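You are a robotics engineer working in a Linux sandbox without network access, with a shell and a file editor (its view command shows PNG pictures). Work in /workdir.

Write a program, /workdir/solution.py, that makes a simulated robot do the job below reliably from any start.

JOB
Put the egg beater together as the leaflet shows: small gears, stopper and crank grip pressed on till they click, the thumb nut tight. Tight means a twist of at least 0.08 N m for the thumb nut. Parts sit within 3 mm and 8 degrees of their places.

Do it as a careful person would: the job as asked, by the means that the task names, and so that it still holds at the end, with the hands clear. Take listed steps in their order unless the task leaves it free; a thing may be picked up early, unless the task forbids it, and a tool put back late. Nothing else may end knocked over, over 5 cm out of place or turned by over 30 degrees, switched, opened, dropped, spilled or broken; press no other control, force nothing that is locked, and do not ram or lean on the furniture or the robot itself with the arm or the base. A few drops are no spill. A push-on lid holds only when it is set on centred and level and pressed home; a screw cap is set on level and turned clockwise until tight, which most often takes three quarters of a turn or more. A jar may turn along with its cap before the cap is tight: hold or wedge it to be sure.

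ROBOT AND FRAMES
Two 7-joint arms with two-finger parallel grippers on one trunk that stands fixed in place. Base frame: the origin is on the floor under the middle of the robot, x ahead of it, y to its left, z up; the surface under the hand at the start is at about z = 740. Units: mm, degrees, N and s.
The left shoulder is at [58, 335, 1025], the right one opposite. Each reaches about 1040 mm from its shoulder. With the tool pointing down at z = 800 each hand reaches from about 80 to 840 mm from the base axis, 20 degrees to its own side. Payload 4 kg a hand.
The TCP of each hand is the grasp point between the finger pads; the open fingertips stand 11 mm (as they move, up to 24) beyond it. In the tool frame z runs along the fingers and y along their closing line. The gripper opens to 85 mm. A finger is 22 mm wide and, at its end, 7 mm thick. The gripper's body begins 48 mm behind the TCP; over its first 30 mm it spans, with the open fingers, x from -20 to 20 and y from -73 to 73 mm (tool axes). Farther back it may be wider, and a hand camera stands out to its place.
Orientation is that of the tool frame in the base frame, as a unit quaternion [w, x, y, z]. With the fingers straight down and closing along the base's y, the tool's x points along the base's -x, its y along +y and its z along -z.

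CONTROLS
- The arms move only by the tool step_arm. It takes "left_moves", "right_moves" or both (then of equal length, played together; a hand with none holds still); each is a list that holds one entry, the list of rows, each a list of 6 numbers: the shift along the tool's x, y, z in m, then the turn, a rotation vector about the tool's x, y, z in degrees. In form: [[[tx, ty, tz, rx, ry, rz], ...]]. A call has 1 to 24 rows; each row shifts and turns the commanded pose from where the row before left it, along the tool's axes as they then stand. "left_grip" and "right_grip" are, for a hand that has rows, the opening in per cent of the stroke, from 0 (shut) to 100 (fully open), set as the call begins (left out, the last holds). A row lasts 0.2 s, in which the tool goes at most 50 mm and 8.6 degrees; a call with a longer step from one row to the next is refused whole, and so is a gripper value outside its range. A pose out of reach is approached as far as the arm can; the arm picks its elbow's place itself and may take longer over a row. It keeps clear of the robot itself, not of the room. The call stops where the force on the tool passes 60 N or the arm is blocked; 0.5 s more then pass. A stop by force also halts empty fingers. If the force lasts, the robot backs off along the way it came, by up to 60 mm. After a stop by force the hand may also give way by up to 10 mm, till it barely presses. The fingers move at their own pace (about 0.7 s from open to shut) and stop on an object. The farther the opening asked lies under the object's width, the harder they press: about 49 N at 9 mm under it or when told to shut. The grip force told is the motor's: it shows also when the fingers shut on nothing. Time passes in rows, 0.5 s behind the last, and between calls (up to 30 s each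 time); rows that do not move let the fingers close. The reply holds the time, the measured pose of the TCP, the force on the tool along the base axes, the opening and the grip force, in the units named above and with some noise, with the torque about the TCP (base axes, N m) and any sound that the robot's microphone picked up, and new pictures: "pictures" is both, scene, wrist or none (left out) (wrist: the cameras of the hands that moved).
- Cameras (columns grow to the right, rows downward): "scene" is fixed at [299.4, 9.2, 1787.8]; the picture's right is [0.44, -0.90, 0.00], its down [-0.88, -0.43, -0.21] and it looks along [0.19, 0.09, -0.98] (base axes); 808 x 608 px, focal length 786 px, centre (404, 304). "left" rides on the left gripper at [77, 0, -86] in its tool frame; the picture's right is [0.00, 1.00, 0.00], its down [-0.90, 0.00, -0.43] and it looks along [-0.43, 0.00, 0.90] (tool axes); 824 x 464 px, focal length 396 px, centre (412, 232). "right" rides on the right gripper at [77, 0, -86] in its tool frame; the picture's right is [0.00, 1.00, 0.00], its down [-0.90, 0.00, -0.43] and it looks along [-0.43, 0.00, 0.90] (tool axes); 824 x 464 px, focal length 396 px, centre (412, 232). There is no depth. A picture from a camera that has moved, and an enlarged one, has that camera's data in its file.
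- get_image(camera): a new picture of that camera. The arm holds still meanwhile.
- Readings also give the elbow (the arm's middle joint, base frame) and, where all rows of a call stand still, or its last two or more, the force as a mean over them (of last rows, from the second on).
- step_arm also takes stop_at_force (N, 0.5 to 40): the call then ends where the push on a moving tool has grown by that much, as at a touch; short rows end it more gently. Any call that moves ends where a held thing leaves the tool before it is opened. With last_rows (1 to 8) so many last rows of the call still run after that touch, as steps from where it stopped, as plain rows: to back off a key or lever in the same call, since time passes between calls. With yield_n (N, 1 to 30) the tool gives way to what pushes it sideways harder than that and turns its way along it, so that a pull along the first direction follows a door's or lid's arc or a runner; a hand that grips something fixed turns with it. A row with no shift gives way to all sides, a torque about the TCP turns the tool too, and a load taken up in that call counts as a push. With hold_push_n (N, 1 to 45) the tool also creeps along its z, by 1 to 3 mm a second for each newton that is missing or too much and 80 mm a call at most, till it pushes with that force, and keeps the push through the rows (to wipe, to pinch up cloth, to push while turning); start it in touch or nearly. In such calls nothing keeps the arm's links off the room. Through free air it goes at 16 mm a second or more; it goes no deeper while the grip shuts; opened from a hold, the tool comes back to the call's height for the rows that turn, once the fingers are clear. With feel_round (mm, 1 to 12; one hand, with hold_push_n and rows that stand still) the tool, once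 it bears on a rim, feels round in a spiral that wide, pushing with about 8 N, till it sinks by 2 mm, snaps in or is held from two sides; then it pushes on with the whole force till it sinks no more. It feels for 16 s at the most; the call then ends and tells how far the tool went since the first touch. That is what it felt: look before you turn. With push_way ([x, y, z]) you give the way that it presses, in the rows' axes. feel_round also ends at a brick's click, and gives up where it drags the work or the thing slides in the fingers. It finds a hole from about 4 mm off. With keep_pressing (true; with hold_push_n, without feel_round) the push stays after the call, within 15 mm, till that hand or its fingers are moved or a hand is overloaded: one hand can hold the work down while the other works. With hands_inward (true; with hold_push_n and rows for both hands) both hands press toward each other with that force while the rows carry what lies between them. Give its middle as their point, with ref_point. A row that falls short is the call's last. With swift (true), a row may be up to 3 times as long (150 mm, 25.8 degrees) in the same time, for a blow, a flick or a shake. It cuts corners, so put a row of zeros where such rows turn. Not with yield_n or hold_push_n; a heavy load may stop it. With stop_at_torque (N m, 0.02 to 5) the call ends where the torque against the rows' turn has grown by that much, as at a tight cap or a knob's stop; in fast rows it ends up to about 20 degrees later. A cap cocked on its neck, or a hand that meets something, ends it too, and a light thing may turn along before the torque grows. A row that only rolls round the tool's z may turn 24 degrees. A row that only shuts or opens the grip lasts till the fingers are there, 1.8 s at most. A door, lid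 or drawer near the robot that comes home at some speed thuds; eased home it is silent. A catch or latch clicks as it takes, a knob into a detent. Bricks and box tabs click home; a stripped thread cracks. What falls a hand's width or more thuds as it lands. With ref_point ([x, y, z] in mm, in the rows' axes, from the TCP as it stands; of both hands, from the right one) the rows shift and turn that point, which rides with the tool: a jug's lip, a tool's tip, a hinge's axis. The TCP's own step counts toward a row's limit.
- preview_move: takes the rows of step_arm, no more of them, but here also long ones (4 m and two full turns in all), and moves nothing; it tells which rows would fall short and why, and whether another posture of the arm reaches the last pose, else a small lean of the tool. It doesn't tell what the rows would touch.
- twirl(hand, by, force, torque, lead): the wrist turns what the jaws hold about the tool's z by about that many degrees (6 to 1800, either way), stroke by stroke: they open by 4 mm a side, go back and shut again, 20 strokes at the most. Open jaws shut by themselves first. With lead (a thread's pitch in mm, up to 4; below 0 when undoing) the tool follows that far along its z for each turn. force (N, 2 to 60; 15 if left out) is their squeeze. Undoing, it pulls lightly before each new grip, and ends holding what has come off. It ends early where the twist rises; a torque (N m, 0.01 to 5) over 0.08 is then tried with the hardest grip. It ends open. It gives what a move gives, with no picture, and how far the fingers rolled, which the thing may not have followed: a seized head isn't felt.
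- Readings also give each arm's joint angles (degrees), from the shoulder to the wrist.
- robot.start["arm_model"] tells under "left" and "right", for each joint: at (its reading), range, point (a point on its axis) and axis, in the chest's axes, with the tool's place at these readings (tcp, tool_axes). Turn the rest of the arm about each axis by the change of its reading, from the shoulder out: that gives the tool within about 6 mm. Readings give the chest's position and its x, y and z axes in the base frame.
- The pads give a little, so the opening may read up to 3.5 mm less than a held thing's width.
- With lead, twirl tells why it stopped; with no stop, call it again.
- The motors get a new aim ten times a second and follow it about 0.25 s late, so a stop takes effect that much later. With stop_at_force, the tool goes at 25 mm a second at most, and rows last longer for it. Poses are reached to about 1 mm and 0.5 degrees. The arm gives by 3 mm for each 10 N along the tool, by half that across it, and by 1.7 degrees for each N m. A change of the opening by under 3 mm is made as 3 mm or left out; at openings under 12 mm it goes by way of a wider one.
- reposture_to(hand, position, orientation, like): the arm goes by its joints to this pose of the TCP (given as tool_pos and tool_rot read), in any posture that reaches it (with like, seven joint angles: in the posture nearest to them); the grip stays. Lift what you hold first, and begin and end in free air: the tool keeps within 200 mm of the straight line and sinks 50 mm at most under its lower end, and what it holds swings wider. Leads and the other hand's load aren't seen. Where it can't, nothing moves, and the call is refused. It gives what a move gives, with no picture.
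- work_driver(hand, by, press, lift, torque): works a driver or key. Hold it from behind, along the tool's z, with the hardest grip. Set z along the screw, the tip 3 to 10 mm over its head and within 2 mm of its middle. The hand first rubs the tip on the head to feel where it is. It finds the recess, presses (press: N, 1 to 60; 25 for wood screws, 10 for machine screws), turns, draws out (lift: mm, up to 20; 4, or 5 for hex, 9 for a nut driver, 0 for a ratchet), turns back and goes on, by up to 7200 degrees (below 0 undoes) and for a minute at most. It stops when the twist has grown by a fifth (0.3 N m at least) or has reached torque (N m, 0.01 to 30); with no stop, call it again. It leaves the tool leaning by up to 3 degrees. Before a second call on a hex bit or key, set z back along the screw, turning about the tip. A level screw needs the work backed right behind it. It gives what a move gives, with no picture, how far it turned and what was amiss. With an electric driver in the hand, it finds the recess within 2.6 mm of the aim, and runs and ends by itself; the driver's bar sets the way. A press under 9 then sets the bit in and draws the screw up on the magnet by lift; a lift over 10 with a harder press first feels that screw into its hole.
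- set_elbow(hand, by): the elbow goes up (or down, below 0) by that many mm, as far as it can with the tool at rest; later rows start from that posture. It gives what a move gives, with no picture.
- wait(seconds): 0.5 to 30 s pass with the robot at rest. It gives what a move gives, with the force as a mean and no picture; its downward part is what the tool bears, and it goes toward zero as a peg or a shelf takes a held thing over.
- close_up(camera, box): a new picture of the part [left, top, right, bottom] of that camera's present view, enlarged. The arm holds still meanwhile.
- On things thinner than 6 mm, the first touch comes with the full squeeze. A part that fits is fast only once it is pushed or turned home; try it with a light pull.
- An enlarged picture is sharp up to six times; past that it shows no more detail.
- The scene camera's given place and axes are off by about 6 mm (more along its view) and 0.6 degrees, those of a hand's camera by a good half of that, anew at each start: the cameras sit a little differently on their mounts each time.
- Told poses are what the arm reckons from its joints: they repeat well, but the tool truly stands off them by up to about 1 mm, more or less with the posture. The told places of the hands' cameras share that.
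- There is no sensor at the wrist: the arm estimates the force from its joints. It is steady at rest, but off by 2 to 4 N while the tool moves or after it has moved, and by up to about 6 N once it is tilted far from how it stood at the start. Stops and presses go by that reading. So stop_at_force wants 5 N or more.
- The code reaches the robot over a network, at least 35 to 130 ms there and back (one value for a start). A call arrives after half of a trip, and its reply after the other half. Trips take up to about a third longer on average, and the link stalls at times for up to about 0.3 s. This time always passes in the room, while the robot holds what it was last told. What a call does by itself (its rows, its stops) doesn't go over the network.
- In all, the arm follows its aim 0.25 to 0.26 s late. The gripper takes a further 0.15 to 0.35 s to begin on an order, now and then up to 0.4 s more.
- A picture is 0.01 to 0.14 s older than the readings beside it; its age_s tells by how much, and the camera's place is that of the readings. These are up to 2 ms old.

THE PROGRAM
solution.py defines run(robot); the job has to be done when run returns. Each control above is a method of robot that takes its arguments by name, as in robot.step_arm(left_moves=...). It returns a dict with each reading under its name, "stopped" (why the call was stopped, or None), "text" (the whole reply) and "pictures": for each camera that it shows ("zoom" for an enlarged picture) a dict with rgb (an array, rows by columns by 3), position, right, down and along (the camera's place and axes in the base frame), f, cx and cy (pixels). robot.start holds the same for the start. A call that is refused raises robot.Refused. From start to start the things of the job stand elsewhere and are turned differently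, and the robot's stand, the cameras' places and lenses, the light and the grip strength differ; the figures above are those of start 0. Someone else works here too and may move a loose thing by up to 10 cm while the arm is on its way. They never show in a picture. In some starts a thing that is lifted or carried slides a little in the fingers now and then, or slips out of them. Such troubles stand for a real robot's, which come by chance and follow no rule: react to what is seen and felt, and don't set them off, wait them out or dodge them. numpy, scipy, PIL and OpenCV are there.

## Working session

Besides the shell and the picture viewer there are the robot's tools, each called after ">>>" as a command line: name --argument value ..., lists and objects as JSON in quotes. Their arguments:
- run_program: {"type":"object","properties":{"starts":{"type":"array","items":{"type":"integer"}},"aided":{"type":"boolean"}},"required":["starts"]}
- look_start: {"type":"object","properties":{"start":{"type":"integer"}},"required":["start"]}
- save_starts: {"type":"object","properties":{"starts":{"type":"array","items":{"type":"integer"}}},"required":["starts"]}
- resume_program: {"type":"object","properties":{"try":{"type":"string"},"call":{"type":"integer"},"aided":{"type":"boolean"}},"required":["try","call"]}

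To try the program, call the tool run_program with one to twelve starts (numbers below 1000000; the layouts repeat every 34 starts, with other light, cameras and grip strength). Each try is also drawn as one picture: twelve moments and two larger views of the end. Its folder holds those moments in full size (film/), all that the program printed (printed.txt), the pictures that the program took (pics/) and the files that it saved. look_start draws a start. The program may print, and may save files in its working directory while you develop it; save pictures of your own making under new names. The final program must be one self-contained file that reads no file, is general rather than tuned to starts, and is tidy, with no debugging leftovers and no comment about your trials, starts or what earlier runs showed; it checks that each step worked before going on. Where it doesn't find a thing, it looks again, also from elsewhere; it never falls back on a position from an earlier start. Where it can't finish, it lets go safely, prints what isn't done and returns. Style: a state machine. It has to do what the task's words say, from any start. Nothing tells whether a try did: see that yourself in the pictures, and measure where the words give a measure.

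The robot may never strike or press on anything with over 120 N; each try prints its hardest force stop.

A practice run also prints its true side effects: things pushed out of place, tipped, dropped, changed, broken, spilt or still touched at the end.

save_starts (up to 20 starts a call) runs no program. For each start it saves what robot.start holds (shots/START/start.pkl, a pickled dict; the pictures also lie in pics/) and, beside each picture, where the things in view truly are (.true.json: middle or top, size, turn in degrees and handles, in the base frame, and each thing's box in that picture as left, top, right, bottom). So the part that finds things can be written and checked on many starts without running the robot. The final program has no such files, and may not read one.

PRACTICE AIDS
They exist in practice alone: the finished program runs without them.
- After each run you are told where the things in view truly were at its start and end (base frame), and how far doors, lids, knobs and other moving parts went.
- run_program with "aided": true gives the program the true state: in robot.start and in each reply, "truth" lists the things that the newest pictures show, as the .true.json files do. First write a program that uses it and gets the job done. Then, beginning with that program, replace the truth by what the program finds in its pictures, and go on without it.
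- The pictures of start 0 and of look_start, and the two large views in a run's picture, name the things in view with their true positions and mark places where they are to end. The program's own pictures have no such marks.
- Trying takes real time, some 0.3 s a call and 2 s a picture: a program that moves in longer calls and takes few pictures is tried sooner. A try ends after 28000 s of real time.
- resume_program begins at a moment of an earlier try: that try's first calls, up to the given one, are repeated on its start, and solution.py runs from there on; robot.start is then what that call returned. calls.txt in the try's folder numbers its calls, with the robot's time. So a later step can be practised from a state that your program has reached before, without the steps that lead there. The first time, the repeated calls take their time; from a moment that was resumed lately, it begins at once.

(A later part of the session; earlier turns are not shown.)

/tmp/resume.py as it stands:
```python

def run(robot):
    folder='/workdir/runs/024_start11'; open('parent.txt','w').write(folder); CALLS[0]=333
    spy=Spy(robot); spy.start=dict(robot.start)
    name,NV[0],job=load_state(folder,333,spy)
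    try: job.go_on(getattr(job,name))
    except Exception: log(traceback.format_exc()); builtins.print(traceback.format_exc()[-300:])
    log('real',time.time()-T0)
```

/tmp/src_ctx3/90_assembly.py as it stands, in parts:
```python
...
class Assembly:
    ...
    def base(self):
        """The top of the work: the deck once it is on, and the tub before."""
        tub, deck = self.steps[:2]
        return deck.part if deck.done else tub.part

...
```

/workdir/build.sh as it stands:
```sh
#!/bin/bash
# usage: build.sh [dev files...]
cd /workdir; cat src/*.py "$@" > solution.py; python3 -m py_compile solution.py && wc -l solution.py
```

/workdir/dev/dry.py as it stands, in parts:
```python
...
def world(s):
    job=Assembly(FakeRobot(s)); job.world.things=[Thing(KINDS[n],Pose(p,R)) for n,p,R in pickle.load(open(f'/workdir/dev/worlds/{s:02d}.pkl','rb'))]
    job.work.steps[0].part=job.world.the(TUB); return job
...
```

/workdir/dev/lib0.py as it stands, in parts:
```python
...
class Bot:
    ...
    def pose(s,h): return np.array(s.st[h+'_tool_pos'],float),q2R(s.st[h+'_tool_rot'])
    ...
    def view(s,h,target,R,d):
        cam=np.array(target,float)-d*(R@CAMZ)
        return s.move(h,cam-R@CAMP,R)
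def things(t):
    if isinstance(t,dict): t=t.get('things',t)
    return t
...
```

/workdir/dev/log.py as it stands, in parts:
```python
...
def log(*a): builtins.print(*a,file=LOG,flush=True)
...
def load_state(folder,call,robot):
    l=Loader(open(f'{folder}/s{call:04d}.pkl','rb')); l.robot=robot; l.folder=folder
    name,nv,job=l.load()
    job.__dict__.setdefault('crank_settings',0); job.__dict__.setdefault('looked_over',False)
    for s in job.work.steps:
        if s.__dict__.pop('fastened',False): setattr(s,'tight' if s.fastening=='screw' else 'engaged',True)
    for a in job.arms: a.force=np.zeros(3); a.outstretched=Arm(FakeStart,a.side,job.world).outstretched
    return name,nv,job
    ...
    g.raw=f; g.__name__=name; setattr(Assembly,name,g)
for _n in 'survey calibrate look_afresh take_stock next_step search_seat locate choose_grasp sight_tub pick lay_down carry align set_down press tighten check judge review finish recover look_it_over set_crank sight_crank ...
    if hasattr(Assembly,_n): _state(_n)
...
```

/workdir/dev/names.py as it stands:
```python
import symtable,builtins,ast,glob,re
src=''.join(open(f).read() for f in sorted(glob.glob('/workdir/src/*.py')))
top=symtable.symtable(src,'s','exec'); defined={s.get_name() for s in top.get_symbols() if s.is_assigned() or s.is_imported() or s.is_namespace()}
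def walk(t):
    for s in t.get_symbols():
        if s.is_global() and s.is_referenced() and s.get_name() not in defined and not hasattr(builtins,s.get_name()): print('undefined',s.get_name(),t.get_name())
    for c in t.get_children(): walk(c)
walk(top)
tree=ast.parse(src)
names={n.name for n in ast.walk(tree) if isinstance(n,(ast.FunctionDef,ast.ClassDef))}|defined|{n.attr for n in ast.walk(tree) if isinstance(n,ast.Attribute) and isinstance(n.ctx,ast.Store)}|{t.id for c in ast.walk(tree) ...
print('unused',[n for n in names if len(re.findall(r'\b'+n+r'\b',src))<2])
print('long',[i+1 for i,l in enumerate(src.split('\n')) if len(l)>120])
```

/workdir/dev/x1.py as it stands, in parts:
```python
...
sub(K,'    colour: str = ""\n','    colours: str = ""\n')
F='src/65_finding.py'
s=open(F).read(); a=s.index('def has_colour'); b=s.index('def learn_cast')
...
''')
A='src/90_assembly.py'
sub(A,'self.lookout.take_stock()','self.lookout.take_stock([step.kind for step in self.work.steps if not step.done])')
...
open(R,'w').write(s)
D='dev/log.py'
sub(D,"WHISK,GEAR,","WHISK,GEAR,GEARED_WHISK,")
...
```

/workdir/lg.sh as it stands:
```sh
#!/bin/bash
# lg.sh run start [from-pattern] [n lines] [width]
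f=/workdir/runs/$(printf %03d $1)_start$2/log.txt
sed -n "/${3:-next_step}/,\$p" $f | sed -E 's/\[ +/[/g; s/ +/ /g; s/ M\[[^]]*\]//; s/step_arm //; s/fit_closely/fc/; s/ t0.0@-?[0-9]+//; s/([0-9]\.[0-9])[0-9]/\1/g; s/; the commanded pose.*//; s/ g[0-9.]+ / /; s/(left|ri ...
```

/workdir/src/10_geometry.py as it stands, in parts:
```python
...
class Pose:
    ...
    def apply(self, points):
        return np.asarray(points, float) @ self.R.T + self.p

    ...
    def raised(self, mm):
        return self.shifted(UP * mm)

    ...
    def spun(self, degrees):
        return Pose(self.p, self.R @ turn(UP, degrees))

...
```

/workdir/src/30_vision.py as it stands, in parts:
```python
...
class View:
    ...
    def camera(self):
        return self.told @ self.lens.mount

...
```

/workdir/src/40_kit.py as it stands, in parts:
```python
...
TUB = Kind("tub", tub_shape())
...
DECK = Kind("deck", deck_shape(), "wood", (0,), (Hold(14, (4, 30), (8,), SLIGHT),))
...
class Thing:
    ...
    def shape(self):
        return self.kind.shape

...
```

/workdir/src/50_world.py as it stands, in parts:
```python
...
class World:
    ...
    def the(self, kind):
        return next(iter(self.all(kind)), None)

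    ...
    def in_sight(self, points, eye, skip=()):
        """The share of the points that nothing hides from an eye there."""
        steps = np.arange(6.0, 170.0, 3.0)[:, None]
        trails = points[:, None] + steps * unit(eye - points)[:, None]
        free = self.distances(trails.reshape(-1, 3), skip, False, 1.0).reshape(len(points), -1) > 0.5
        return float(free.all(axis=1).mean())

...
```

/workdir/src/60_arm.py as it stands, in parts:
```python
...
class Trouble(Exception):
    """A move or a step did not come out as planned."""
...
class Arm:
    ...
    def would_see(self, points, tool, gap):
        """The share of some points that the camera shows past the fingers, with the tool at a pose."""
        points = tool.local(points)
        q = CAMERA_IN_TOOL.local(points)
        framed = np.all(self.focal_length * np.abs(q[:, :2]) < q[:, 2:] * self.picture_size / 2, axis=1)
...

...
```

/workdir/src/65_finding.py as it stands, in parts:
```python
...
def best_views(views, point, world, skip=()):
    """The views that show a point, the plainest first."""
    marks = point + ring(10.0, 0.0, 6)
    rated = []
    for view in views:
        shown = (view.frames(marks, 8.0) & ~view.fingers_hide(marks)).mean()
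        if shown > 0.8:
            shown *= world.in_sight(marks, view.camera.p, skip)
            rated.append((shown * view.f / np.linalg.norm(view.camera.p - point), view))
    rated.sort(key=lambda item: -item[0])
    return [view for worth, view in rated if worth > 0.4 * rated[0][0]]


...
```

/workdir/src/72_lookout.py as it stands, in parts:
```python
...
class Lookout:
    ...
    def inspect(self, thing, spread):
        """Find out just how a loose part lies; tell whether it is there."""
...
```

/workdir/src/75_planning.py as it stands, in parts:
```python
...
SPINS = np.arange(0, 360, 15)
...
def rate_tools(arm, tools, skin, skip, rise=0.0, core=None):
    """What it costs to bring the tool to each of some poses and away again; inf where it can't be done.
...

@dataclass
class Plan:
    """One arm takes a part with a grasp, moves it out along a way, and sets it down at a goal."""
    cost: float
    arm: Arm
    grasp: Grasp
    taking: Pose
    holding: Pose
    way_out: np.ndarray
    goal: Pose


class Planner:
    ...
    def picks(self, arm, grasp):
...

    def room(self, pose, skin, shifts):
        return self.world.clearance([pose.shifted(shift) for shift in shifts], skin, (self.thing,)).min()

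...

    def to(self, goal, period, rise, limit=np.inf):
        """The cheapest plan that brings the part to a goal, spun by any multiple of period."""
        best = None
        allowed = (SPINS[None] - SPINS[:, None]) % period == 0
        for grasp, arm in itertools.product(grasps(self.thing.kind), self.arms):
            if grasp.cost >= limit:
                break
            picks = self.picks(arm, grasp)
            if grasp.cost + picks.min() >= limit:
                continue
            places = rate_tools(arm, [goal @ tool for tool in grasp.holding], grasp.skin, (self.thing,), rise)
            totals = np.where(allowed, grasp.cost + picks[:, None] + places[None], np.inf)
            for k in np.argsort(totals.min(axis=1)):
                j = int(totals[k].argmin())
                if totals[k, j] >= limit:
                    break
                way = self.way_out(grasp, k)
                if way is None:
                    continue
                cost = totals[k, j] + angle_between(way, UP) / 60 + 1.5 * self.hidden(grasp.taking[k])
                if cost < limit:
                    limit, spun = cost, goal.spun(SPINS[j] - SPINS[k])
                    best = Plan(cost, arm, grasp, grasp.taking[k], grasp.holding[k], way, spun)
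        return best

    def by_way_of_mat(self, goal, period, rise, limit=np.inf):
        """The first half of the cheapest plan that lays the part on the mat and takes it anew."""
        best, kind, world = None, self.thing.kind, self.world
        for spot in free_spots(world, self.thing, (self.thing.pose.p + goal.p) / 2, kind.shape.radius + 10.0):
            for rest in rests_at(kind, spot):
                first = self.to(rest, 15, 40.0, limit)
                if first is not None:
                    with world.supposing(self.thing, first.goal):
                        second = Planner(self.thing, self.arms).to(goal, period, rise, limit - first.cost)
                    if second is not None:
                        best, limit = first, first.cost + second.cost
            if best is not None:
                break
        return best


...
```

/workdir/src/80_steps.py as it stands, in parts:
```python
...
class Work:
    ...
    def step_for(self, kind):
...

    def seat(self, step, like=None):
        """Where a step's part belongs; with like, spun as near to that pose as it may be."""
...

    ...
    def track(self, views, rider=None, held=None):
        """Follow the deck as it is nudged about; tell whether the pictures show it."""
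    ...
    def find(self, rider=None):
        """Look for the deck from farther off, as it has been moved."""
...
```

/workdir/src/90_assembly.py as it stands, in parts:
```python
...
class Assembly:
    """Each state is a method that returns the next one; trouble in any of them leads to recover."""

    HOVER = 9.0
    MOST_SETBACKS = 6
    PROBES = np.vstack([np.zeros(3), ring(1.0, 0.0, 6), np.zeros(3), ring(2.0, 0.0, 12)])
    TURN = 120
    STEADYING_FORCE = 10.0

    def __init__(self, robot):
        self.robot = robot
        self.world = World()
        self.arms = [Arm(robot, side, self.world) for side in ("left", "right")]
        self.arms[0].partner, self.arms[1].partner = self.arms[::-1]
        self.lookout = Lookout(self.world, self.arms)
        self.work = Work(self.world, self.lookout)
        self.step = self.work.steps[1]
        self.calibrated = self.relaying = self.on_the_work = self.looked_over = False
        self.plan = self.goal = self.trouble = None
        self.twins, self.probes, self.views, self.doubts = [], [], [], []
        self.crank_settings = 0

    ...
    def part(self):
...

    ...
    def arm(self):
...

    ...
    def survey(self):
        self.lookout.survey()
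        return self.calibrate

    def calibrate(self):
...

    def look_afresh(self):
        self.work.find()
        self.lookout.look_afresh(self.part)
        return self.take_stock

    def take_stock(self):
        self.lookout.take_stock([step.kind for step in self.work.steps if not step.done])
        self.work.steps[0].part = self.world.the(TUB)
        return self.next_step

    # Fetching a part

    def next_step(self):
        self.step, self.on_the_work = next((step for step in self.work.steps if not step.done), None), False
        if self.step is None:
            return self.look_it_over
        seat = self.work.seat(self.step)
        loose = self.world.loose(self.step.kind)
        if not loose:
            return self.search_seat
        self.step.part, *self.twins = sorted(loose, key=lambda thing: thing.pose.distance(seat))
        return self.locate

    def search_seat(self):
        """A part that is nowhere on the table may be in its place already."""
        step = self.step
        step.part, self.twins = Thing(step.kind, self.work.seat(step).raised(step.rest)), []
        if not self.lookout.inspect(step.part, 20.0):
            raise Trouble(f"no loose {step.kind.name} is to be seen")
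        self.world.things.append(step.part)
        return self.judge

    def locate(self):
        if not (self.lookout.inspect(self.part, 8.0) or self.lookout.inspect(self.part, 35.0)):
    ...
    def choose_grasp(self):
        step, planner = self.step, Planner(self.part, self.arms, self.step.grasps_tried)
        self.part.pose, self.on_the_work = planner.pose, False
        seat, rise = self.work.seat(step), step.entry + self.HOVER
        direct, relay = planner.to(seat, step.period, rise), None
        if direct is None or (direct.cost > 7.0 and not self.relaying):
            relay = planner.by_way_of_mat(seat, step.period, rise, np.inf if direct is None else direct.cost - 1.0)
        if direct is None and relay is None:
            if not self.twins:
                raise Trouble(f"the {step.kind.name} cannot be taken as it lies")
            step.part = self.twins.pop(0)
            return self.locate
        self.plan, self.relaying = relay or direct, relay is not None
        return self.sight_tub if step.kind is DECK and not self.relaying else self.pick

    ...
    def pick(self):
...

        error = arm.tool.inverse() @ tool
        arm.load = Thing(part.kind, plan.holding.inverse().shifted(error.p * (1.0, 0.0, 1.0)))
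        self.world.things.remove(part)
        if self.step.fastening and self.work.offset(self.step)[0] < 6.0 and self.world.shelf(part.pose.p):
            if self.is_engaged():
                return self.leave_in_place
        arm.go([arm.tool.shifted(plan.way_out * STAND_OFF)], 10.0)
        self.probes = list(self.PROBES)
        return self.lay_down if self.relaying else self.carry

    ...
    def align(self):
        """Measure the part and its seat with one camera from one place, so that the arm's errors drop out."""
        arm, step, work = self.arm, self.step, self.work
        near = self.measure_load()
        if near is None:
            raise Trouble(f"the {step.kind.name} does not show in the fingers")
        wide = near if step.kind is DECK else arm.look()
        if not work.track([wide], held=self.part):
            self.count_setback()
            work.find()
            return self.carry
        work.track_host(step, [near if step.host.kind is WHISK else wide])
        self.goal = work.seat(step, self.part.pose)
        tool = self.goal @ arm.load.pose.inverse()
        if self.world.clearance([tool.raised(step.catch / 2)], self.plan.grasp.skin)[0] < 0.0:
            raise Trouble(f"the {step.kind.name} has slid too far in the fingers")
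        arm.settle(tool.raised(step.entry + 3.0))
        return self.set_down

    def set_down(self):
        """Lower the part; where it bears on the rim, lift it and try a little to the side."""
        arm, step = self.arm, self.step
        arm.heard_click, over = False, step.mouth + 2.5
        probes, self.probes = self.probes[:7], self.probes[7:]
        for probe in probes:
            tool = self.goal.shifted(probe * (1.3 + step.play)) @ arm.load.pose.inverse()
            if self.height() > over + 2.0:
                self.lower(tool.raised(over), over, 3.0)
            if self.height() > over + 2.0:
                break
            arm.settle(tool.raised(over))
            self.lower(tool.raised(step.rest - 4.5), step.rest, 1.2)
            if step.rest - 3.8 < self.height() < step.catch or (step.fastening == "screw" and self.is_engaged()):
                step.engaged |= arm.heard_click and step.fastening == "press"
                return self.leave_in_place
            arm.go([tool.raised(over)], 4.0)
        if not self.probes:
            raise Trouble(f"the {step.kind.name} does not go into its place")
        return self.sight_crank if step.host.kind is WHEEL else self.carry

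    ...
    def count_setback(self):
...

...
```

```bash
cd /workdir && cat > /tmp/e2.py <<'EOF'
import sys; sys.path.insert(0,'dev'); from sub import sub
P='src/75_planning.py'; A='src/90_assembly.py'
sub(P,'''@dataclass
class Plan:''','''@dataclass
class Target:
    """Where a part is to go, spun by any multiple of period; at rise above it, the camera should show the marks."""
    pose: Pose
    period: int = 15
    rise: float = 40.0
    marks: np.ndarray = None


@dataclass
class Plan:''')
sub(P,'''    def room(self, pose, skin, shifts):''','''    def places(self, arm, grasp, target):
        tools = [target.pose @ tool for tool in grasp.holding]
        costs = rate_tools(arm, tools, grasp.skin, (self.thing,), target.rise)
        for k in np.flatnonzero(np.isfinite(costs)) if target.marks is not None else ():
            shown = arm.would_see(target.marks, tools[k].raised(target.rise), grasp.hold.width)
            costs[k] += np.interp(shown, (0.16, 0.32), (5.0, 0.0))
        return costs

    def room(self, pose, skin, shifts):''')
sub(P,'''    def to(self, goal, period, rise, limit=np.inf):
        """The cheapest plan that brings the part to a goal, spun by any multiple of period."""
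        best = None
        allowed = (SPINS[None] - SPINS[:, None]) % period == 0''','''    def to(self, target, limit=np.inf):
        """The cheapest plan that brings the part to a target."""
        best = None
        allowed = (SPINS[None] - SPINS[:, None]) % target.period == 0''')
sub(P,'''            places = rate_tools(arm, [goal @ tool for tool in grasp.holding], grasp.skin, (self.thing,), rise)
            totals = np.where(allowed, grasp.cost + picks[:, None] + places[None], np.inf)''','''            totals = np.where(allowed, grasp.cost + picks[:, None] + self.places(arm, grasp, target), np.inf)''')
sub(P,'goal.spun(SPINS[j] - SPINS[k])','target.pose.spun(SPINS[j] - SPINS[k])')
sub(P,'''    def by_way_of_mat(self, goal, period, rise, limit=np.inf):''','''    def by_way_of_mat(self, target, limit=np.inf):''')
sub(P,'''(self.thing.pose.p + goal.p) / 2, kind.shape.radius + 10.0):''','''(self.pose.p + target.pose.p) / 2, kind.shape.radius + 10.0):''')
sub(P,'first = self.to(rest, 15, 40.0, limit)','first = self.to(Target(rest), limit)')
sub(P,'.to(goal, period, rise, limit - first.cost)','.to(target, limit - first.cost)')
sub(A,'''        seat, rise = self.work.seat(step), step.entry + self.HOVER
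        direct, relay = planner.to(seat, step.period, rise), None''','''        base = self.work.base
        target = Target(self.work.seat(step), step.period, step.entry + self.HOVER,
                        base.pose.apply(base.shape.points) if base.kind is DECK else None)
        direct, relay = planner.to(target), None''')
sub(A,'planner.by_way_of_mat(seat, step.period, rise, np.inf','planner.by_way_of_mat(target, np.inf')
sub(A,'''        if not work.track([wide], held=self.part):
            self.count_setback()
            work.find()
            return self.carry
''','''        if not (work.track([wide], held=self.part) or self.deck_just_found):
            self.count_setback()
            work.find()
            self.deck_just_found = True
            return self.carry
        self.deck_just_found = False
''')
sub(A,'self.calibrated = self.relaying = self.on_the_work = self.looked_over = False','self.calibrated = self.relaying = self.on_the_work = self.deck_just_found = self.looked_over = False')
sub(A,'self.probes = list(self.PROBES)','self.probes = list(self.PROBES[:self.ROUND] if part.kind is DECK else self.PROBES)')
sub(A,'probes, self.probes = self.probes[:7], self.probes[7:]','probes, self.probes = self.probes[:self.ROUND], self.probes[self.ROUND:]')
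sub(A,'''    TURN = 120
''','''    ROUND = 7
    TURN = 120
''')
sub(A,'MOST_SETBACKS = 6','MOST_SETBACKS = 8')
sub(A,'''    def look_afresh(self):
        self.work.find()
        self.lookout.look_afresh(self.part)
        return self.take_stock
''','''    def look_afresh(self):
        self.work.find()
        return self.search_table if self.part in self.world.things else self.search_seat

    def search_seat(self):
        """A part that has been lost may have come to lie in its place."""
        step = self.step
        step.part, self.twins = Thing(step.kind, self.work.seat(step).raised(step.rest)), []
        if not self.lookout.inspect(step.part, 20.0):
            return self.search_table
        self.world.things.append(step.part)
        return self.judge

    def search_table(self):
        self.lookout.look_afresh(self.part)
        return self.take_stock
''')
sub(A,'''    def search_seat(self):
        """A part that is nowhere on the table may be in its place already."""
        step = self.step
        step.part, self.twins = Thing(step.kind, self.work.seat(step).raised(step.rest)), []
        if not self.lookout.inspect(step.part, 20.0):
            raise Trouble(f"no loose {step.kind.name} is to be seen")
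        self.world.things.append(step.part)
        return self.judge

''','')
sub(A,'''        if not loose:
            return self.search_seat
''','''        if not loose:
            raise Trouble(f"no loose {self.step.kind.name} is to be seen")
''')
sub('src/65_finding.py','shown *= world.in_sight(marks, view.camera.p, skip)','shown *= 0.05 + world.in_sight(marks, view.camera.p, skip)')
sub('dev/log.py',"job.__dict__.setdefault('looked_over',False)","job.__dict__.setdefault('looked_over',False); job.__dict__.setdefault('deck_just_found',False)")
sub('dev/log.py',"search_seat locate","search_seat search_table locate")
EOF
python3 /tmp/e2.py; grep -n "planner\|Planner" dev/dry.py; grep -n "^== " runs/030_start22/log.txt | tail -32 | cut -c1-140
```

```text
1:# dry run of the planner: dry.py [layouts...]
109:== recover @214 t866 second whisk in its hole TROUBLE the whisk has slipped out of the fingers at set_down:2373 lower:2307 require_hold:
111:== look_afresh @216 t869 second whisk in its hole 
122:== take_stock @245 t901 second whisk in its hole 
131:== next_step @303 t1036 second whisk in its hole 
132:== search_seat @303 t1036 second whisk in its hole 
134:== recover @311 t1049 second whisk in its hole TROUBLE no loose whisk is to be seen at search_seat:2214
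135:== look_afresh @313 t1051 second whisk in its hole 
146:== take_stock @341 t1095 second whisk in its hole 
154:== next_step @392 t1233 second whisk in its hole 
155:== search_seat @392 t1233 second whisk in its hole 
157:== recover @398 t1249 second whisk in its hole TROUBLE no loose whisk is to be seen at search_seat:2214
158:== look_afresh @400 t1251 second whisk in its hole 
169:== take_stock @428 t1292 second whisk in its hole 
178:== next_step @484 t1422 second whisk in its hole 
179:== search_seat @484 t1422 second whisk in its hole 
181:== recover @490 t1439 second whisk in its hole TROUBLE no loose whisk is to be seen at search_seat:2214
182:== look_afresh @492 t1441 second whisk in its hole 
193:== take_stock @520 t1484 second whisk in its hole 
201:== next_step @570 t1596 second whisk in its hole 
202:== search_seat @570 t1596 second whisk in its hole 
204:== recover @576 t1615 second whisk in its hole TROUBLE no loose whisk is to be seen at search_seat:2214
205:== look_afresh @578 t1618 second whisk in its hole 
216:== take_stock @606 t1662 second whisk in its hole 
225:== next_step @665 t1805 second whisk in its hole 
226:== search_seat @665 t1805 second whisk in its hole 
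228:== recover @673 t1818 second whisk in its hole TROUBLE no loose whisk is to be seen at search_seat:2214
229:== look_afresh @675 t1821 second whisk in its hole 
240:== take_stock @703 t1854 second whisk in its hole 
247:== next_step @748 t1945 second whisk in its hole 
248:== search_seat @748 t1945 second whisk in its hole 
250:== recover @754 t1958 second whisk in its hole TROUBLE no loose whisk is to be seen at search_seat:2214
251:== finish @756 t1960 second whisk in its hole 
```

```bash
cd /workdir && cat > /tmp/e3.py <<'EOF'
import sys; sys.path.insert(0,'dev'); from sub import sub
A='src/90_assembly.py'
sub(A,'''        self.work.steps[0].part = self.world.the(TUB)
        return self.next_step''','''        return self.next_step''')
sub(A,'''        self.lookout.survey()
''','''        self.lookout.survey()
        self.work.step_for(TUB).part = self.world.the(TUB)
''')
EOF
python3 /tmp/e3.py; cat dev/dry.py | head -30; cat resume.sh; ./resume.sh runs/030_start22 216; python3 dev/names.py; grep -c . runs/030_start22/calls.txt; grep -n REFUSED runs/030_start22/log.txt | head
```

```text
# dry run of the planner: dry.py [layouts...]
exec(open('/workdir/dev/off.py').read())
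def world(s):
    job=Assembly(FakeRobot(s)); job.world.things=[Thing(KINDS[n],Pose(p,R)) for n,p,R in pickle.load(open(f'/workdir/dev/worlds/{s:02d}.pkl','rb'))]
    job.work.steps[0].part=job.world.the(TUB); return job
def dry(s,until=None):
    job=world(s); out=f'{s}'; t0=time.time()
    while True:
        nxt=Assembly.__dict__['next_step'].raw(job)
        if nxt.__name__=='search_seat': out+=' | MISSING '+job.step.kind.name; job.step.done=True; job.step.part=Thing(job.step.kind,job.work.seat(job.step)); continue
        if job.step is None: break
        if until and until in job.step.name: return job
        st=job.step; out+=f' |{st.kind.name.split()[-1][:2]}'
        for _ in range(4):
            try: nxt=Assembly.__dict__['choose_grasp'].raw(job)
            except Trouble: out+=' NONE'; job.part.pose=job.work.seat(st); break
            if nxt.__name__=='locate': out+=' twin'; continue
            p=job.plan; job.part.pose=p.goal
            if p.cost>4.5 or job.relaying or p.way_out[2]<.99: out+=f" {'R' if job.relaying else ''}{p.arm.side[0]}{gdesc(p.grasp)}:{p.cost:.1f}{'' if p.way_out[2]>.99 else 'w'}"
            if not job.relaying: break
        job.relaying=False
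        if st.fastening=='press' and not plan_presses(job.arms,job.part,st.host.part): out+=' NOPRESS'
        if st.fastening=='screw' and not plan_strokes(job.arms,job.part,job.TURN): out+=' NOSTROKE'
        job.work.build_in(st)
    print(out,f't{time.time()-t0:.0f}',flush=True)
if __name__=='__main__' and sys.argv[0].endswith('dry.py'):
    for s in sys.argv[1:]: dry(int(s))
#!/bin/bash
# usage: resume.sh runs/NNN_startS CALL [dev files]; then call resume_program(try, CALL)
cd /workdir; d=$1; c=$2; shift; shift
cat > /tmp/resume.py <<X

def run(robot):
    folder='/workdir/$d'; open('parent.txt','w').write(folder); CALLS[0]=$c
    spy=Spy(robot); spy.start=dict(robot.start)
    name,NV[0],job=load_state(folder,$c,spy)
    try: job.go_on(getattr(job,name))
    except Exception: log(traceback.format_exc()); builtins.print(traceback.format_exc()[-300:])
    log('real',time.time()-T0)
X
./build.sh dev/log.py /tmp/resume.py "$@"
2772 solution.py
unused ['__matmul__']
long []
758
```

>>> resume_program --try "030_start22" --call 216 --aided true

```text
start 22: the program ran to its end; ended at 1322 s after 570 calls; force stops 0; side effects: none; picture: runs/031_start22/film.png
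truly, at the start (base frame, mm): beater tub middle [641.0, 41.0, 788.0], turned -88.0 degrees; gear deck middle [638.0, 377.0, 774.0], turned -1.0 degrees; whisk head middle [748.0, 97.0, 767.0], turned 37.0 degrees; whisk head middle [651.0, -416.0, 759.0], turned 40.0 degrees; crank wheel middle [472.0, 377.0, 764.0], turned 124.0 degrees; steel collar middle [439.0, 5.0, 750.0], turned -31.0 degrees; small gear middle [749.0, -329.0, 752.0], turned 162.0 degrees; small gear middle [764.0, -76.0, 754.0], turned 139.0 degrees; thumb nut middle [510.0, 110.0, 756.0], turned -115.0 degrees; crank grip middle [510.0, -98.0, 758.0], turned 97.0 degrees; filler stopper middle [459.0, -164.0, 757.0], turned 20.0 degrees; whisk stand middle [717.0, -192.0, 782.0], turned -88.0 degrees; egg beater board middle [611.0, 40.0, 744.0], turned -88.0 degrees; red napkin middle [656.0, -522.0, 756.0], its own corners [[617.0, -550.0, 741.0], [560.0, -485.0, 741.0], [631.0, -428.0, 750.0], [766.0, -612.0, 741.0]], 27% lying open
truly, at the end (base frame, mm): beater tub middle [644.0, 39.0, 788.0], turned -90.0 degrees; gear deck middle [645.0, 39.0, 848.0], turned 89.0 degrees; whisk head middle [645.0, 82.0, 810.0], turned 79.0 degrees; whisk head middle [645.0, -5.0, 810.0], turned 33.0 degrees; crank wheel middle [645.0, 56.0, 854.0], turned 89.0 degrees; steel collar middle [645.0, 38.0, 860.0], turned 131.0 degrees; small gear middle [645.0, -5.0, 843.0], turned -16.0 degrees; small gear middle [645.0, 82.0, 843.0], turned 135.0 degrees; thumb nut middle [645.0, 39.0, 873.0], turned 33.0 degrees; crank grip middle [645.0, 96.0, 874.0], turned 122.0 degrees; filler stopper middle [686.0, 107.0, 837.0], turned 110.0 degrees; egg bread half middle [480.0, -715.0, 748.0], turned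 -86.0 degrees; red napkin middle [655.0, -522.0, 755.0], its own corners [[617.0, -550.0, 741.0], [561.0, -485.0, 741.0], [615.0, -442.0, 746.0], [766.0, -611.0, 741.0]], 27% lying open; egg carrier middle [675.0, 625.0, 770.0], turned -90.0 degrees
The egg beater is put together.
```

```bash
cd /workdir && sed -i "s/^        nxt=Assembly.__dict__\['next_step'\].raw(job)$/        try: nxt=Assembly.__dict__['next_step'].raw(job)\n        except Trouble: out+=' | MISSING '+job.step.kind.name; job.step.done=True; job.step.part=Thing(job.step.kind,job.work.seat(job.step)); continue/; /nxt.__name__=='search_seat'/d" dev/dry.py; ./lg.sh 31 22 look_afresh 14 | cut -c1-150; for s in 18 6; do grep "^== look_it_over\|REFUSED" runs/029_start$s/log.txt | cut -c1-100; done; grep -n "^== choose_grasp.*grip\|REFUSED" runs/030_start21/log.txt | cut -c1-100
```

```text
== look_afresh @216 t298 second whisk in its hole 
 find_large deck plate 1.0 [640.2 40.7 833.2] y92.0
 fc deck v52,53 f3 [640.3 40.6 833. ] y92.0 d[0.0 -0.1 0. ] a0.0 ok 0.7
 fit deck v52,53 f4 [640.2 40.6 833.4] y92.0 d[-0.0 0.0 0.4] a0.0 ok 0.7
== search_seat @225 t311 second whisk in its hole 
 recognise whisk v54,55 0.8 [640.7 -2.0 832.6] t0.8@118 y-2.5
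== judge @233 t325 second whisk in its hole offset [1.6 -0.7] tilt 0.8 engaged False tight False
== review @233 t325 second whisk in its hole 
 fit whisk v45,46 f3 [639.6 83.9 833.4] y81.9 d[0.7 -0.4 0. ] a0.1 ok 0.8
 fit whisk v45,46 f3 [642.0 -3.6 833.4] y-2.5 d[1.3 -1.5 0. ] a0.0 ok 0.1
 recognise whisk v56,57 0.8 [640.7 -2.2 832.4] t0.6@130 y-1.9
== locate @239 t335 first small gear pressed on 
 recognise small gear v58,59 0.9 [764.2 -75.2 748.1] y18.6
== pick @245 t344 first small gear pressed on right cost 2.9 w31L20 relay False way [0. 0. 1.] tool-tilt 20
== look_it_over @942 t2467  
== look_it_over @853 t2184  
672:== choose_grasp @880 t2619 crank grip pressed on 
```

```bash
cd /workdir && ./resume.sh runs/029_start18 942
```

```text
2772 solution.py
```

>>> resume_program --try "029_start18" --call 942 --aided true

```text
start 18: the program ran to its end; ended at 1583 s after 50 calls; force stops 1, the hardest at 60 N; side effects: none; picture: runs/032_start18/film.png
truly, at the start (base frame, mm): beater tub middle [500.0, 43.0, 788.0], turned -19.0 degrees; gear deck middle [704.0, 156.0, 774.0], turned 72.0 degrees; whisk head middle [482.0, -294.0, 767.0], turned 65.0 degrees; whisk head middle [790.0, -468.0, 759.0], turned -32.0 degrees; crank wheel middle [466.0, 228.0, 764.0], turned 151.0 degrees; steel collar middle [740.0, -51.0, 751.0], turned -84.0 degrees; small gear middle [518.0, -201.0, 754.0], turned 59.0 degrees; small gear middle [493.0, -141.0, 754.0], turned -70.0 degrees; thumb nut middle [613.0, -322.0, 756.0], turned 161.0 degrees; crank grip middle [728.0, -91.0, 758.0], turned 54.0 degrees; filler stopper middle [417.0, -324.0, 752.0], turned -88.0 degrees; egg beater board middle [602.0, -62.0, 744.0], turned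 -88.0 degrees; whisk stand middle [709.0, -294.0, 782.0], turned -88.0 degrees; red napkin middle [656.0, -622.0, 756.0], its own corners [[617.0, -650.0, 741.0], [561.0, -585.0, 741.0], [637.0, -526.0, 750.0], [766.0, -712.0, 741.0]], 27% lying open
truly, at the end (base frame, mm): beater tub middle [503.0, 36.0, 788.0], turned -26.0 degrees; gear deck middle [504.0, 35.0, 848.0], turned 154.0 degrees; whisk head middle [464.0, 53.0, 810.0], turned 79.0 degrees; whisk head middle [543.0, 15.0, 810.0], turned -162.0 degrees; crank wheel middle [487.0, 42.0, 854.0], turned 157.0 degrees; steel collar middle [504.0, 35.0, 860.0], turned -152.0 degrees; small gear middle [543.0, 15.0, 843.0], turned -137.0 degrees; small gear middle [464.0, 53.0, 843.0], turned 80.0 degrees; thumb nut middle [504.0, 35.0, 873.0], turned -46.0 degrees; crank grip middle [450.0, 57.0, 874.0], turned 18.0 degrees; filler stopper middle [459.0, 101.0, 837.0], turned 95.0 degrees; red napkin middle [656.0, -622.0, 756.0], its own corners [[617.0, -650.0, 741.0], [561.0, -585.0, 741.0], [637.0, -526.0, 750.0], [766.0, -712.0, 741.0]], 27% lying open; egg carrier middle [675.0, 525.0, 770.0], turned -90.0 degrees; egg bread half middle [480.0, -815.0, 748.0], turned -86.0 degrees
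The egg beater is put together.
```

```bash
cd /workdir && ./lg.sh 32 18 look_it_over 60 190
```

```text
== look_it_over @942 t1671 
 #944 l {'g': 100.0} -> [504. 8.8 956.5] F[1.8 0.7 0.9] gap 85.2 stops so far: 1, the hardest at 60 N
 #947 l {'g': 100.0} -> [506.7 86.5 947.8] F[1.2 -0.8 2.1] gap 85.2 stops so far: 1, the hardest at 60 N
 fc deck v139,140 f3 [504.2 34.0 833. ] y154.4 d[-0.0 -0.3 0. ] a0.0 ok 0.9
 fit deck v139,140 f4 [504.1 34.0 833.3] y154.4 d[-0.0 0.0 0.3] a0.0 ok 0.9
 track_crank 4.8
== set_crank @948 t1679 
 #950 l {} -> [395. 469.7 1056.9] F[1.9 0.1 1.7] gap 85.2 stops so far: 1, the hardest at 60 N
 #951 l {} -> [380.3 519.1 1071. ] F[2.7 -1.1 2.4] gap 85.2 stops so far: 1, the hardest at 60 N
 #953 r {'g': 38.8} -> [449.1 54.3 931.7] F[0.8 -1. -0.5] gap 32.8 stops so far: 1, the hardest at 60 N
 fc deck v141 f3 [504.4 31.1 833. ] y153.1 d[0.3 -2.9 0. ] a1.3 ok 0.8
 fit deck v141 f4 [504.8 31.1 833.4] y153.2 d[0.3 -0.0 0.4] a0.1 ok 0.8
 #955 r {'stop_at_f': 9.0} -> [452.5 51.9 898.1] F[1.6 -0.5 0.5] gap 32.8 stops so far: 1, the hardest at 60 N
 #956 r {'g': 28.2} -> [452.5 52.8 898. ] F[1.8 -0.5 0.3] gap 24.0 stops so far: 1, the hardest at 60 N
 #957 r {} -> [452. 57.3 898.5] F[0.2 -2. 0.3] gap 24.0 stops so far: 1, the hardest at 60 N
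 #958 r {} -> [454. 57.2 897.5] F[1.6 -1.2 0.3] gap 24.0 stops so far: 1, the hardest at 60 N
 #959 r {} -> [452.5 56.8 897. ] F[1.1 -2.3 -0.3] gap 24.0 stops so far: 1, the hardest at 60 N
 #960 r {} -> [453.1 57.4 897.8] F[1.6 -1.4 -0.3] gap 24.0 stops so far: 1, the hardest at 60 N
 #961 r {'g': 38.8} -> [453.1 57.4 897.9] F[1.7 -1.4 -0.2] gap 32.8 stops so far: 1, the hardest at 60 N
 #962 r {} -> [452.8 57.4 943.3] F[-0.2 -1. 0.6] gap 32.8 stops so far: 1, the hardest at 60 N
== look_it_over @962 t1701 
 #964 r {} -> [382.1 -519.9 1070.4] F[1.2 -0.7 -0.4] gap 32.8 stops so far: 1, the hardest at 60 N
 #966 l {'g': 100.0} -> [500.5 30.7 959.3] F[2.4 1.1 0. ] gap 85.2 stops so far: 1, the hardest at 60 N
 #969 l {'g': 100.0} -> [473.7 30.4 956.2] F[1.5 -0.9 1.6] gap 85.2 stops so far: 1, the hardest at 60 N
 fc deck v142,143 f3 [504.3 34.3 833. ] y154.4 d[-0.4 3.1 0. ] a1.2 ok 0.8
 fit deck v142,143 f4 [504.3 34.2 833.0] y154.4 d[-0.0 -0. 0.0] a0.0 ok 0.8
 track_crank 2.0
== set_crank @970 t1715 
 #972 l {} -> [394.8 431.9 1049.1] F[2.2 0.7 1.5] gap 85.2 stops so far: 1, the hardest at 60 N
 #973 l {} -> [378.4 519.9 1069.4] F[2.6 -0.7 0.4] gap 85.2 stops so far: 1, the hardest at 60 N
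 #974 reposture_to l {} -> [380.2 520. 1069.8] F[2.1 -0.5 1.6] gap 85.2 stops so far: 1, the hardest at 60 N
 #976 r {'g': 38.8} -> [448.2 58.2 929.1] F[2.5 -1.1 0.8] gap 32.8 stops so far: 1, the hardest at 60 N
 fc deck v144 f3 [503.8 31.0 833. ] y153.0 d[-0.5 -3.2 0. ] a1.4 ok 0.8
 fit deck v144 f4 [504.2 31.0 833.5] y153.1 d[0.4 0.0 0.5] a0.1 ok 0.8
 #978 r {'stop_at_f': 9.0} -> [451.3 55.4 897.5] F[0.9 -0.7 -0.4] gap 32.8 stops so far: 1, the hardest at 60 N
 #979 r {'g': 28.2} -> [451.6 55.3 897.4] F[0.7 -0.3 -0.6] gap 24.0 stops so far: 1, the hardest at 60 N
 #980 r {} -> [452.4 57.3 897.7] F[1.1 -1.1 -1. ] gap 24.0 stops so far: 1, the hardest at 60 N
 #981 r {'g': 38.8} -> [452.4 57.2 897.8] F[1.2 -1. -1.1] gap 32.8 stops so far: 1, the hardest at 60 N
 #982 r {} -> [452.9 57.7 943.5] F[2.1 -0.2 -0.6] gap 32.8 stops so far: 1, the hardest at 60 N
== look_it_over @982 t1735 
 #984 r {} -> [380.5 -519.7 1071.5] F[0.3 -1.2 0.4] gap 32.8 stops so far: 1, the hardest at 60 N
 #986 l {'g': 100.0} -> [526.3 17.9 958.1] F[0.7 0.1 1.6] gap 85.2 stops so far: 1, the hardest at 60 N
 #989 l {'g': 100.0} -> [477.3 14.4 955.8] F[2.3 0.3 0.6] gap 85.2 stops so far: 1, the hardest at 60 N
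 fc deck v145,146 f3 [504.4 34.5 833. ] y154.5 d[0.1 3.4 0. ] a1.3 ok 0.8
 fit deck v145,146 f4 [504.4 34.6 832.8] y154.5 d[0.0 0.0 -0.1] a0.0 ok 0.8
 track_crank 2.6
 fit whisk with its gear v145,146 f3 [465.5 52.3 832.8] y169.8 d[1.4 -2.0 0. ] a0.1 ok 0.7
 fit whisk with its gear v145,146 f3 [543.9 15.2 832.8] y162.9 d[-0.5 0.0 0. ] a6.5 ok 0.7
 fit stopper v145,146 f3 [459.4 100.6 827.8] y2.2 d[-0.3 0.9 0. ] a0.2 ok 0.7
 fit crank wheel v145,146 f3 [504.4 34.4 836.8] y157.1 d[0.0 0.0 0. ] a0.0 ok 0.8
 fit collar v145,146 f3 [504.1 34.7 856.2] y-59.3 d[-0.4 0.0 0. ] a0.0 ok 0.8
 fit thumb nut v145,146 f3 [504.4 34.7 864.8] y158.5 d[-0.1 0.2 0. ] a0.1 ok 0.8
 fit crank grip v145,146 f3 [451.1 56.7 856.8] y154.4 d[0.1 -0.3 0. ] a0.0 ok 0.8
== finish @990 t1748 
 #992 l {} -> [380.8 520.1 1070.3] F[1.5 -0.6 0.5] gap 85.2 stops so far: 1, the hardest at 60 N
real 1752.520570755005
```

```bash
cd /workdir && for r in 029 030; do for d in runs/${r}_*; do echo "# ${d##*/} $(grep '   calibrate' $d/log.txt | sed -E 's/ +/ /g; s/\[ /[/g; s/calibrate//; s/t0.0@-?[0-9]+//' | tr '\n' '|')"; done; done | cut -c1-230
```

```text
# 029_start1   [621.89 -345.66 748. ]  y89.7 0.92 mount [-1.17 0.07 7.43] [-0.3 -0.06 -0.3 ]|  [547.77 214.55 759. ]  y-83.2 0.89 mount [-0.3 -1.23 -1.48] [-0.37 -0.18 -0.07]|
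# 029_start15   [663.02 -184.76 748. ]  y89.8 0.93 mount [0.84 2.11 1.4 ] [-0.14 -0.34 -0.13]|  [630.56 345.99 759. ]  y-77.9 0.89 mount [-2.68 -0.96 3.3 ] [-0.12 -0.19 -0.09]|
# 029_start18   [708.79 -296.27 748. ]  y90.5 0.91 mount [6.2 -1.7 5.96] [0.01 -0.01 1.37]|  [704.75 155.22 759. ]  y72.1 0.89 mount [1.03 2.14 -2.46] [-0.04 -0.05 0.05]|
# 029_start2   [670.24 -154.04 748. ]  y92.9 0.94 mount [-0.84 1.45 -6.22] [0.1 -0.32 -0.28]|  [636.24 276.28 759. ]  y32.6 0.90 mount [0.94 -1.58 1.62] [0.07 -0.06 -0.05]|
# 029_start25   [608.09 -323.76 748. ]  y88.6 0.92 mount [0.32 3.82 -0.16] [0.15 -0.12 -0.21]|  [603.92 144.58 759. ]  y-90.8 0.90 mount [2.19 -3.23 1.65] [-0.38 0.22 -0.49]|
# 029_start28   [664.87 -342.51 748. ]  y91.1 0.93 mount [1.11 0.63 -1.89] [-0.1 0.25 0.6 ]|  [658.51 152.17 759. ]  y-6.5 0.84 mount [-2.88 -3.61 -2.56] [-0.25 -0.29 0.27]|
# 029_start30   [644.97 -267.2 748. ]  y87.1 0.92 mount [0.07 -0.62 -9.42] [-0.2 0.27 0.2 ]|  [665.19 252.45 759. ]  y96.1 0.91 mount [-5.99 -2.33 -1.08] [0.45 0.04 -0.15]|
# 029_start45   [708.21 -323.82 748. ]  y90.3 0.93 mount [3.52 2.72 3.23] [0.05 0.27 0.75]|  [699.17 89.82 759. ]  y93.4 0.92 mount [0.56 1.22 7.07] [-0.35 0.09 0.72]|
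# 029_start6   [608.22 -287.43 748. ]  y88.2 0.92 mount [0.57 -1.46 4.97] [0.29 0.04 0.39]|  [579.55 269.59 759. ]  y-94.3 0.87 mount [0.27 -1.78 2.45] [-0.92 0.25 -0.3 ]|
# 029_start7   [640.5 -238.42 748. ]  y87.5 0.92 mount [1.61 0.59 -4.59] [-0.17 -0.03 0.22]|  [672.57 294.3 759. ]  y-108.7 0.84 mount [3.39 -3.02 9.17] [-0.07 0.23 0.31]|
# 030_start12   [649.41 -277.9 748. ]  y89.8 0.93 mount [4.36 2.75 1.91] [0.22 -0.29 0.05]|  [655.61 147.6 759. ]  y-3.9 0.90 mount [-0.48 -3.19 -4.58] [-0.32 0.69 -0.24]|
# 030_start13   [657.49 -170.72 748. ]  y89.4 0.93 mount [0.19 -5.97 -2.29] [-0.06 -0.3 0.11]|  [641.13 325.48 759. ]  y-54.0 0.91 mount [-2.75 -0.59 1.28] [-0.31 0.23 -0.01]|
# 030_start14   [651.29 -418.76 748. ]  y91.3 0.92 mount [1.44 0.03 1.66] [-0.11 -0.21 0.46]|  [638.36 88.28 759. ]  y-71.3 0.92 mount [-3.2 2.19 3.5 ] [-0.43 0.23 -0.09]|
# 030_start19   [633.78 -248.37 748. ]  y88.3 0.92 mount [-2.04 -0.58 -3.58] [0.46 -0.39 1.47]|  [641.17 317.17 759. ]  y-12.5 0.60 mount [-2.33 4.01 -4.12] [0.63 0.02 6.26]|  [633.8 -246.26 748. ]  y90.5 0.93 mount [-0.52 1.9 -3.
# 030_start20   [660.39 -344.58 748. ]  y90.4 0.92 mount [-1.31 -1.7 4.53] [0.37 -0.15 -0.08]|  [654.53 163.45 759. ]  y50.9 0.86 mount [0.8 1.02 3.78] [-0.19 -0.14 0.68]|
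# 030_start21   [609.66 -276.23 748. ]  y88.7 0.92 mount [-4.62 -1.43 -2.37] [0.17 0.03 -0.08]|  [606.44 193.38 759. ]  y-91.4 0.90 mount [-0.3 0.61 -2.23] [-0.12 -0. 0.07]|
# 030_start22   [717.09 -191.37 748. ]  y91.4 0.93 mount [-3.75 -1.99 5.28] [-0.15 0.54 -0.07]|  [637.72 376.54 759. ]  y-0.4 0.91 mount [-1.91 0.81 0.43] [0.15 0.23 -0.07]|
# 030_start24   [608.56 -207.57 748. ]  y88.3 0.92 mount [0.08 0.29 -5.63] [-0.09 -0.22 0.51]|  [582.54 267.89 759. ]  y178.7 0.80 mount [0.04 -1.93 1.87] [-0.17 0.58 0.24]|
# 030_start27   [709.46 -278.92 748. ]  y89.8 0.93 mount [1.1 2.01 -1.21] [0.22 0.28 0.74]|  [661.64 254.98 759. ]  y20.1 0.90 mount [-0.78 -0.13 -5.08] [0.26 -0.06 0.18]|
# 030_start9   [606.95 -171.81 748. ]  y91.1 0.94 mount [2.76 -1.26 -3.86] [0.23 0.39 0.62]|  [604.74 349.18 759. ]  y-174.2 0.90 mount [-0.2 -6.41 8.78] [-0.24 0.09 0.49]|
```

```bash
cd /workdir && grep -n "fit deck v" runs/029_start18/log.txt | sed -E 's/ +/ /g; s/t0.0@-?[0-9]+//' | cut -c1-110 | tail -42; grep "^== pick" runs/029_start18/log.txt | cut -c1-110
```

```text
20: fit deck v1,2,3,4 f3 [704.31 154.65 759. ]  y72.1 d[-0.45 -0.58 0. ] a0.0 ok 0.84
87: fit deck v50 f4 [499.66 38.78 834.78]  y153.2 d[-0.57 0.53 1.78] a0.1 ok 0.82
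108: fit deck v51,52 f4 [498.93 40.28 832.74]  y154.4 d[-0.01 -0.04 -0.26] a0.0 ok 0.89
134: fit deck v57 f4 [498.65 39.78 832.78]  y153.3 d[-0.02 0.07 -0.22] a0.0 ok 0.92
154: fit deck v58,59 f4 [499.27 40.22 832.9 ]  y154.4 d[ 0. -0. -0.1] a0.0 ok 0.89
181: fit deck v64 f4 [498.72 38.16 832.1 ]  y153.2 d[-0.18 0.18 -0.9 ] a0.2 ok 0.73
204: fit deck v65,66 f4 [499.24 40.35 833.04]  y154.4 d[-0. -0. 0.04] a0.0 ok 0.87
228: fit deck v67,68 f4 [498.86 40.22 832.82]  y154.5 d[ 0. -0.04 -0.18] a0.0 ok 0.88
259: fit deck v73 f4 [499.58 39.96 833.01]  y153.0 d[0.01 0. 0.01] a0.0 ok 0.68
281: fit deck v74,75 f4 [499.39 40.35 832.69]  y154.5 d[ 0.03 0.06 -0.31] a0.0 ok 0.85
302: fit deck v76,77 f4 [499.23 40.02 832.73]  y154.5 d[-0.03 -0. -0.27] a0.0 ok 0.88
352: fit deck v86 f4 [498.25 36.71 832.85]  y153.8 d[-0.06 0.05 -0.15] a0.1 ok 0.42
361: fit deck v87,88 f4 [499.32 40.15 834.44]  y154.5 d[0.09 0.08 1.44] a0.0 ok 0.88
370: fit deck v90 f4 [497.41 38.92 833.02]  y153.9 d[-0. -0.01 0.02] a0.0 ok 0.51
390: fit deck v91,92 f4 [499.1 39.74 833.17]  y155.1 d[0.01 0.07 0.17] a0.0 ok 0.88
413: fit deck v95,96 f4 [499.45 39.64 833.24]  y155.2 d[-0.08 0.07 0.24] a0.0 ok 0.76
439: fit deck v101 f4 [499.27 39.3 832.25]  y155.3 d[ 0.05 0.1 -0.75] a0.0 ok 0.95
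460: fit deck v102,103 f4 [500.09 39.16 833.16]  y155.2 d[-0.01 -0.01 0.16] a0.0 ok 0.89
484: fit deck v108 f4 [500. 37.5 833.43]  y154.1 d[-0.05 0.01 0.43] a0.0 ok 0.93
505: fit deck v109,110 f4 [500.11 39.16 833. ]  y155.2 d[-0.02 0.01 -0. ] a0.0 ok 0.88
529: fit deck v115 f4 [499.67 37.54 833.5 ]  y154.2 d[-0.03 -0.03 0.5 ] a0.0 ok 0.93
549: fit deck v116,117 f4 [499.82 37.76 833.36]  y154.0 d[0. 0.06 0.36] a0.0 ok 0.99
556: fit deck v118 f4 [500.06 35.86 833.61]  y152.9 d[-0.03 0.11 0.61] a0.0 ok 0.93
587: fit deck v119 f4 [500.37 34.91 833.62]  y153.4 d[-0.04 0.16 0.62] a0.1 ok 1.00
620: fit deck v120 f4 [501.41 34.43 833.54]  y153.3 d[-0.03 0.13 0.54] a0.1 ok 1.00
650: fit deck v121 f4 [502.23 34.11 833.51]  y153.3 d[-0.03 0.13 0.51] a0.1 ok 1.00
683: fit deck v122 f4 [502.8 33.95 833.43]  y153.4 d[-0.03 0.1 0.43] a0.0 ok 0.95
717: fit deck v123 f4 [503.88 33.68 833.6 ]  y153.4 d[-0.06 0.16 0.6 ] a0.2 ok 1.00
747: fit deck v124,125 f4 [503.77 35.4 832.98]  y154.1 d[-0. -0. -0.02] a0.0 ok 0.97
771: fit deck v130 f4 [502.89 34.59 833.22]  y153.9 d[0.41 0.56 0.22] a0.2 ok 0.91
873: fit deck v132 f4 [502.06 35.39 832.81]  y154.2 d[-0.34 -0. -0.19] a0.1 ok 0.87
971: fit deck v134 f4 [501.99 35.21 832.47]  y154.2 d[-0.83 -0.17 -0.53] a0.4 ok 0.79
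1004: fit deck v135,136 f4 [504.24 34.67 832.92]  y154.4 d[ 0. 0.01 -0.08] a0.0 ok 0.98
1023: fit deck v137,138 f4 [504.3 34.41 833.15]  y154.4 d[-0.03 -0.03 0.15] a0.0 ok 0.99
1033: fit deck v139,140 f4 [504.13 34.09 833.37]  y154.4 d[-0.09 0.02 0.37] a0.0 ok 0.88
== pick @140 t666 deck on the tub left cost 0.5 w14L10 relay False way [0. 0. 1.] tool-tilt 10
== pick @175 t716 first whisk in its hole right cost 3.0 w8L40 relay False way [0. 0. 1.] tool-tilt 42
== pick @214 t775 second whisk in its hole right cost 5.2 w8L40 relay False way [0. 0. 1.] tool-tilt 39
== pick @254 t838 first small gear pressed on right cost 0.0 w31L0 relay False way [0. 0. 1.] tool-tilt 0
== pick @317 t1023 second small gear pressed on right cost 0.0 w31L0 relay False way [0. 0. 1.] tool-tilt 0
== pick @375 t1147 stopper pressed in right cost 2.6 w18L90 relay True way [0. 0. 1.] tool-tilt 4
== pick @396 t1190 stopper pressed in right cost 3.8 w24L-30 relay False way [0. 0. 1.] tool-tilt 61
== pick @477 t1352 crank wheel on the post left cost 0.0 w30L0 relay False way [0. 0. 1.] tool-tilt 0
== pick @514 t1409 collar on the post right cost 2.3 w26L10 relay False way [0. 0. 1.] tool-tilt 10
== pick @551 t1464 thumb nut tight right cost 0.0 w30L0 relay False way [0. 0. 1.] tool-tilt 0
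== pick @782 t2122 crank grip pressed on left cost 3.7 w23L-50 relay False way [0. 0. 1.] tool-tilt 35
```

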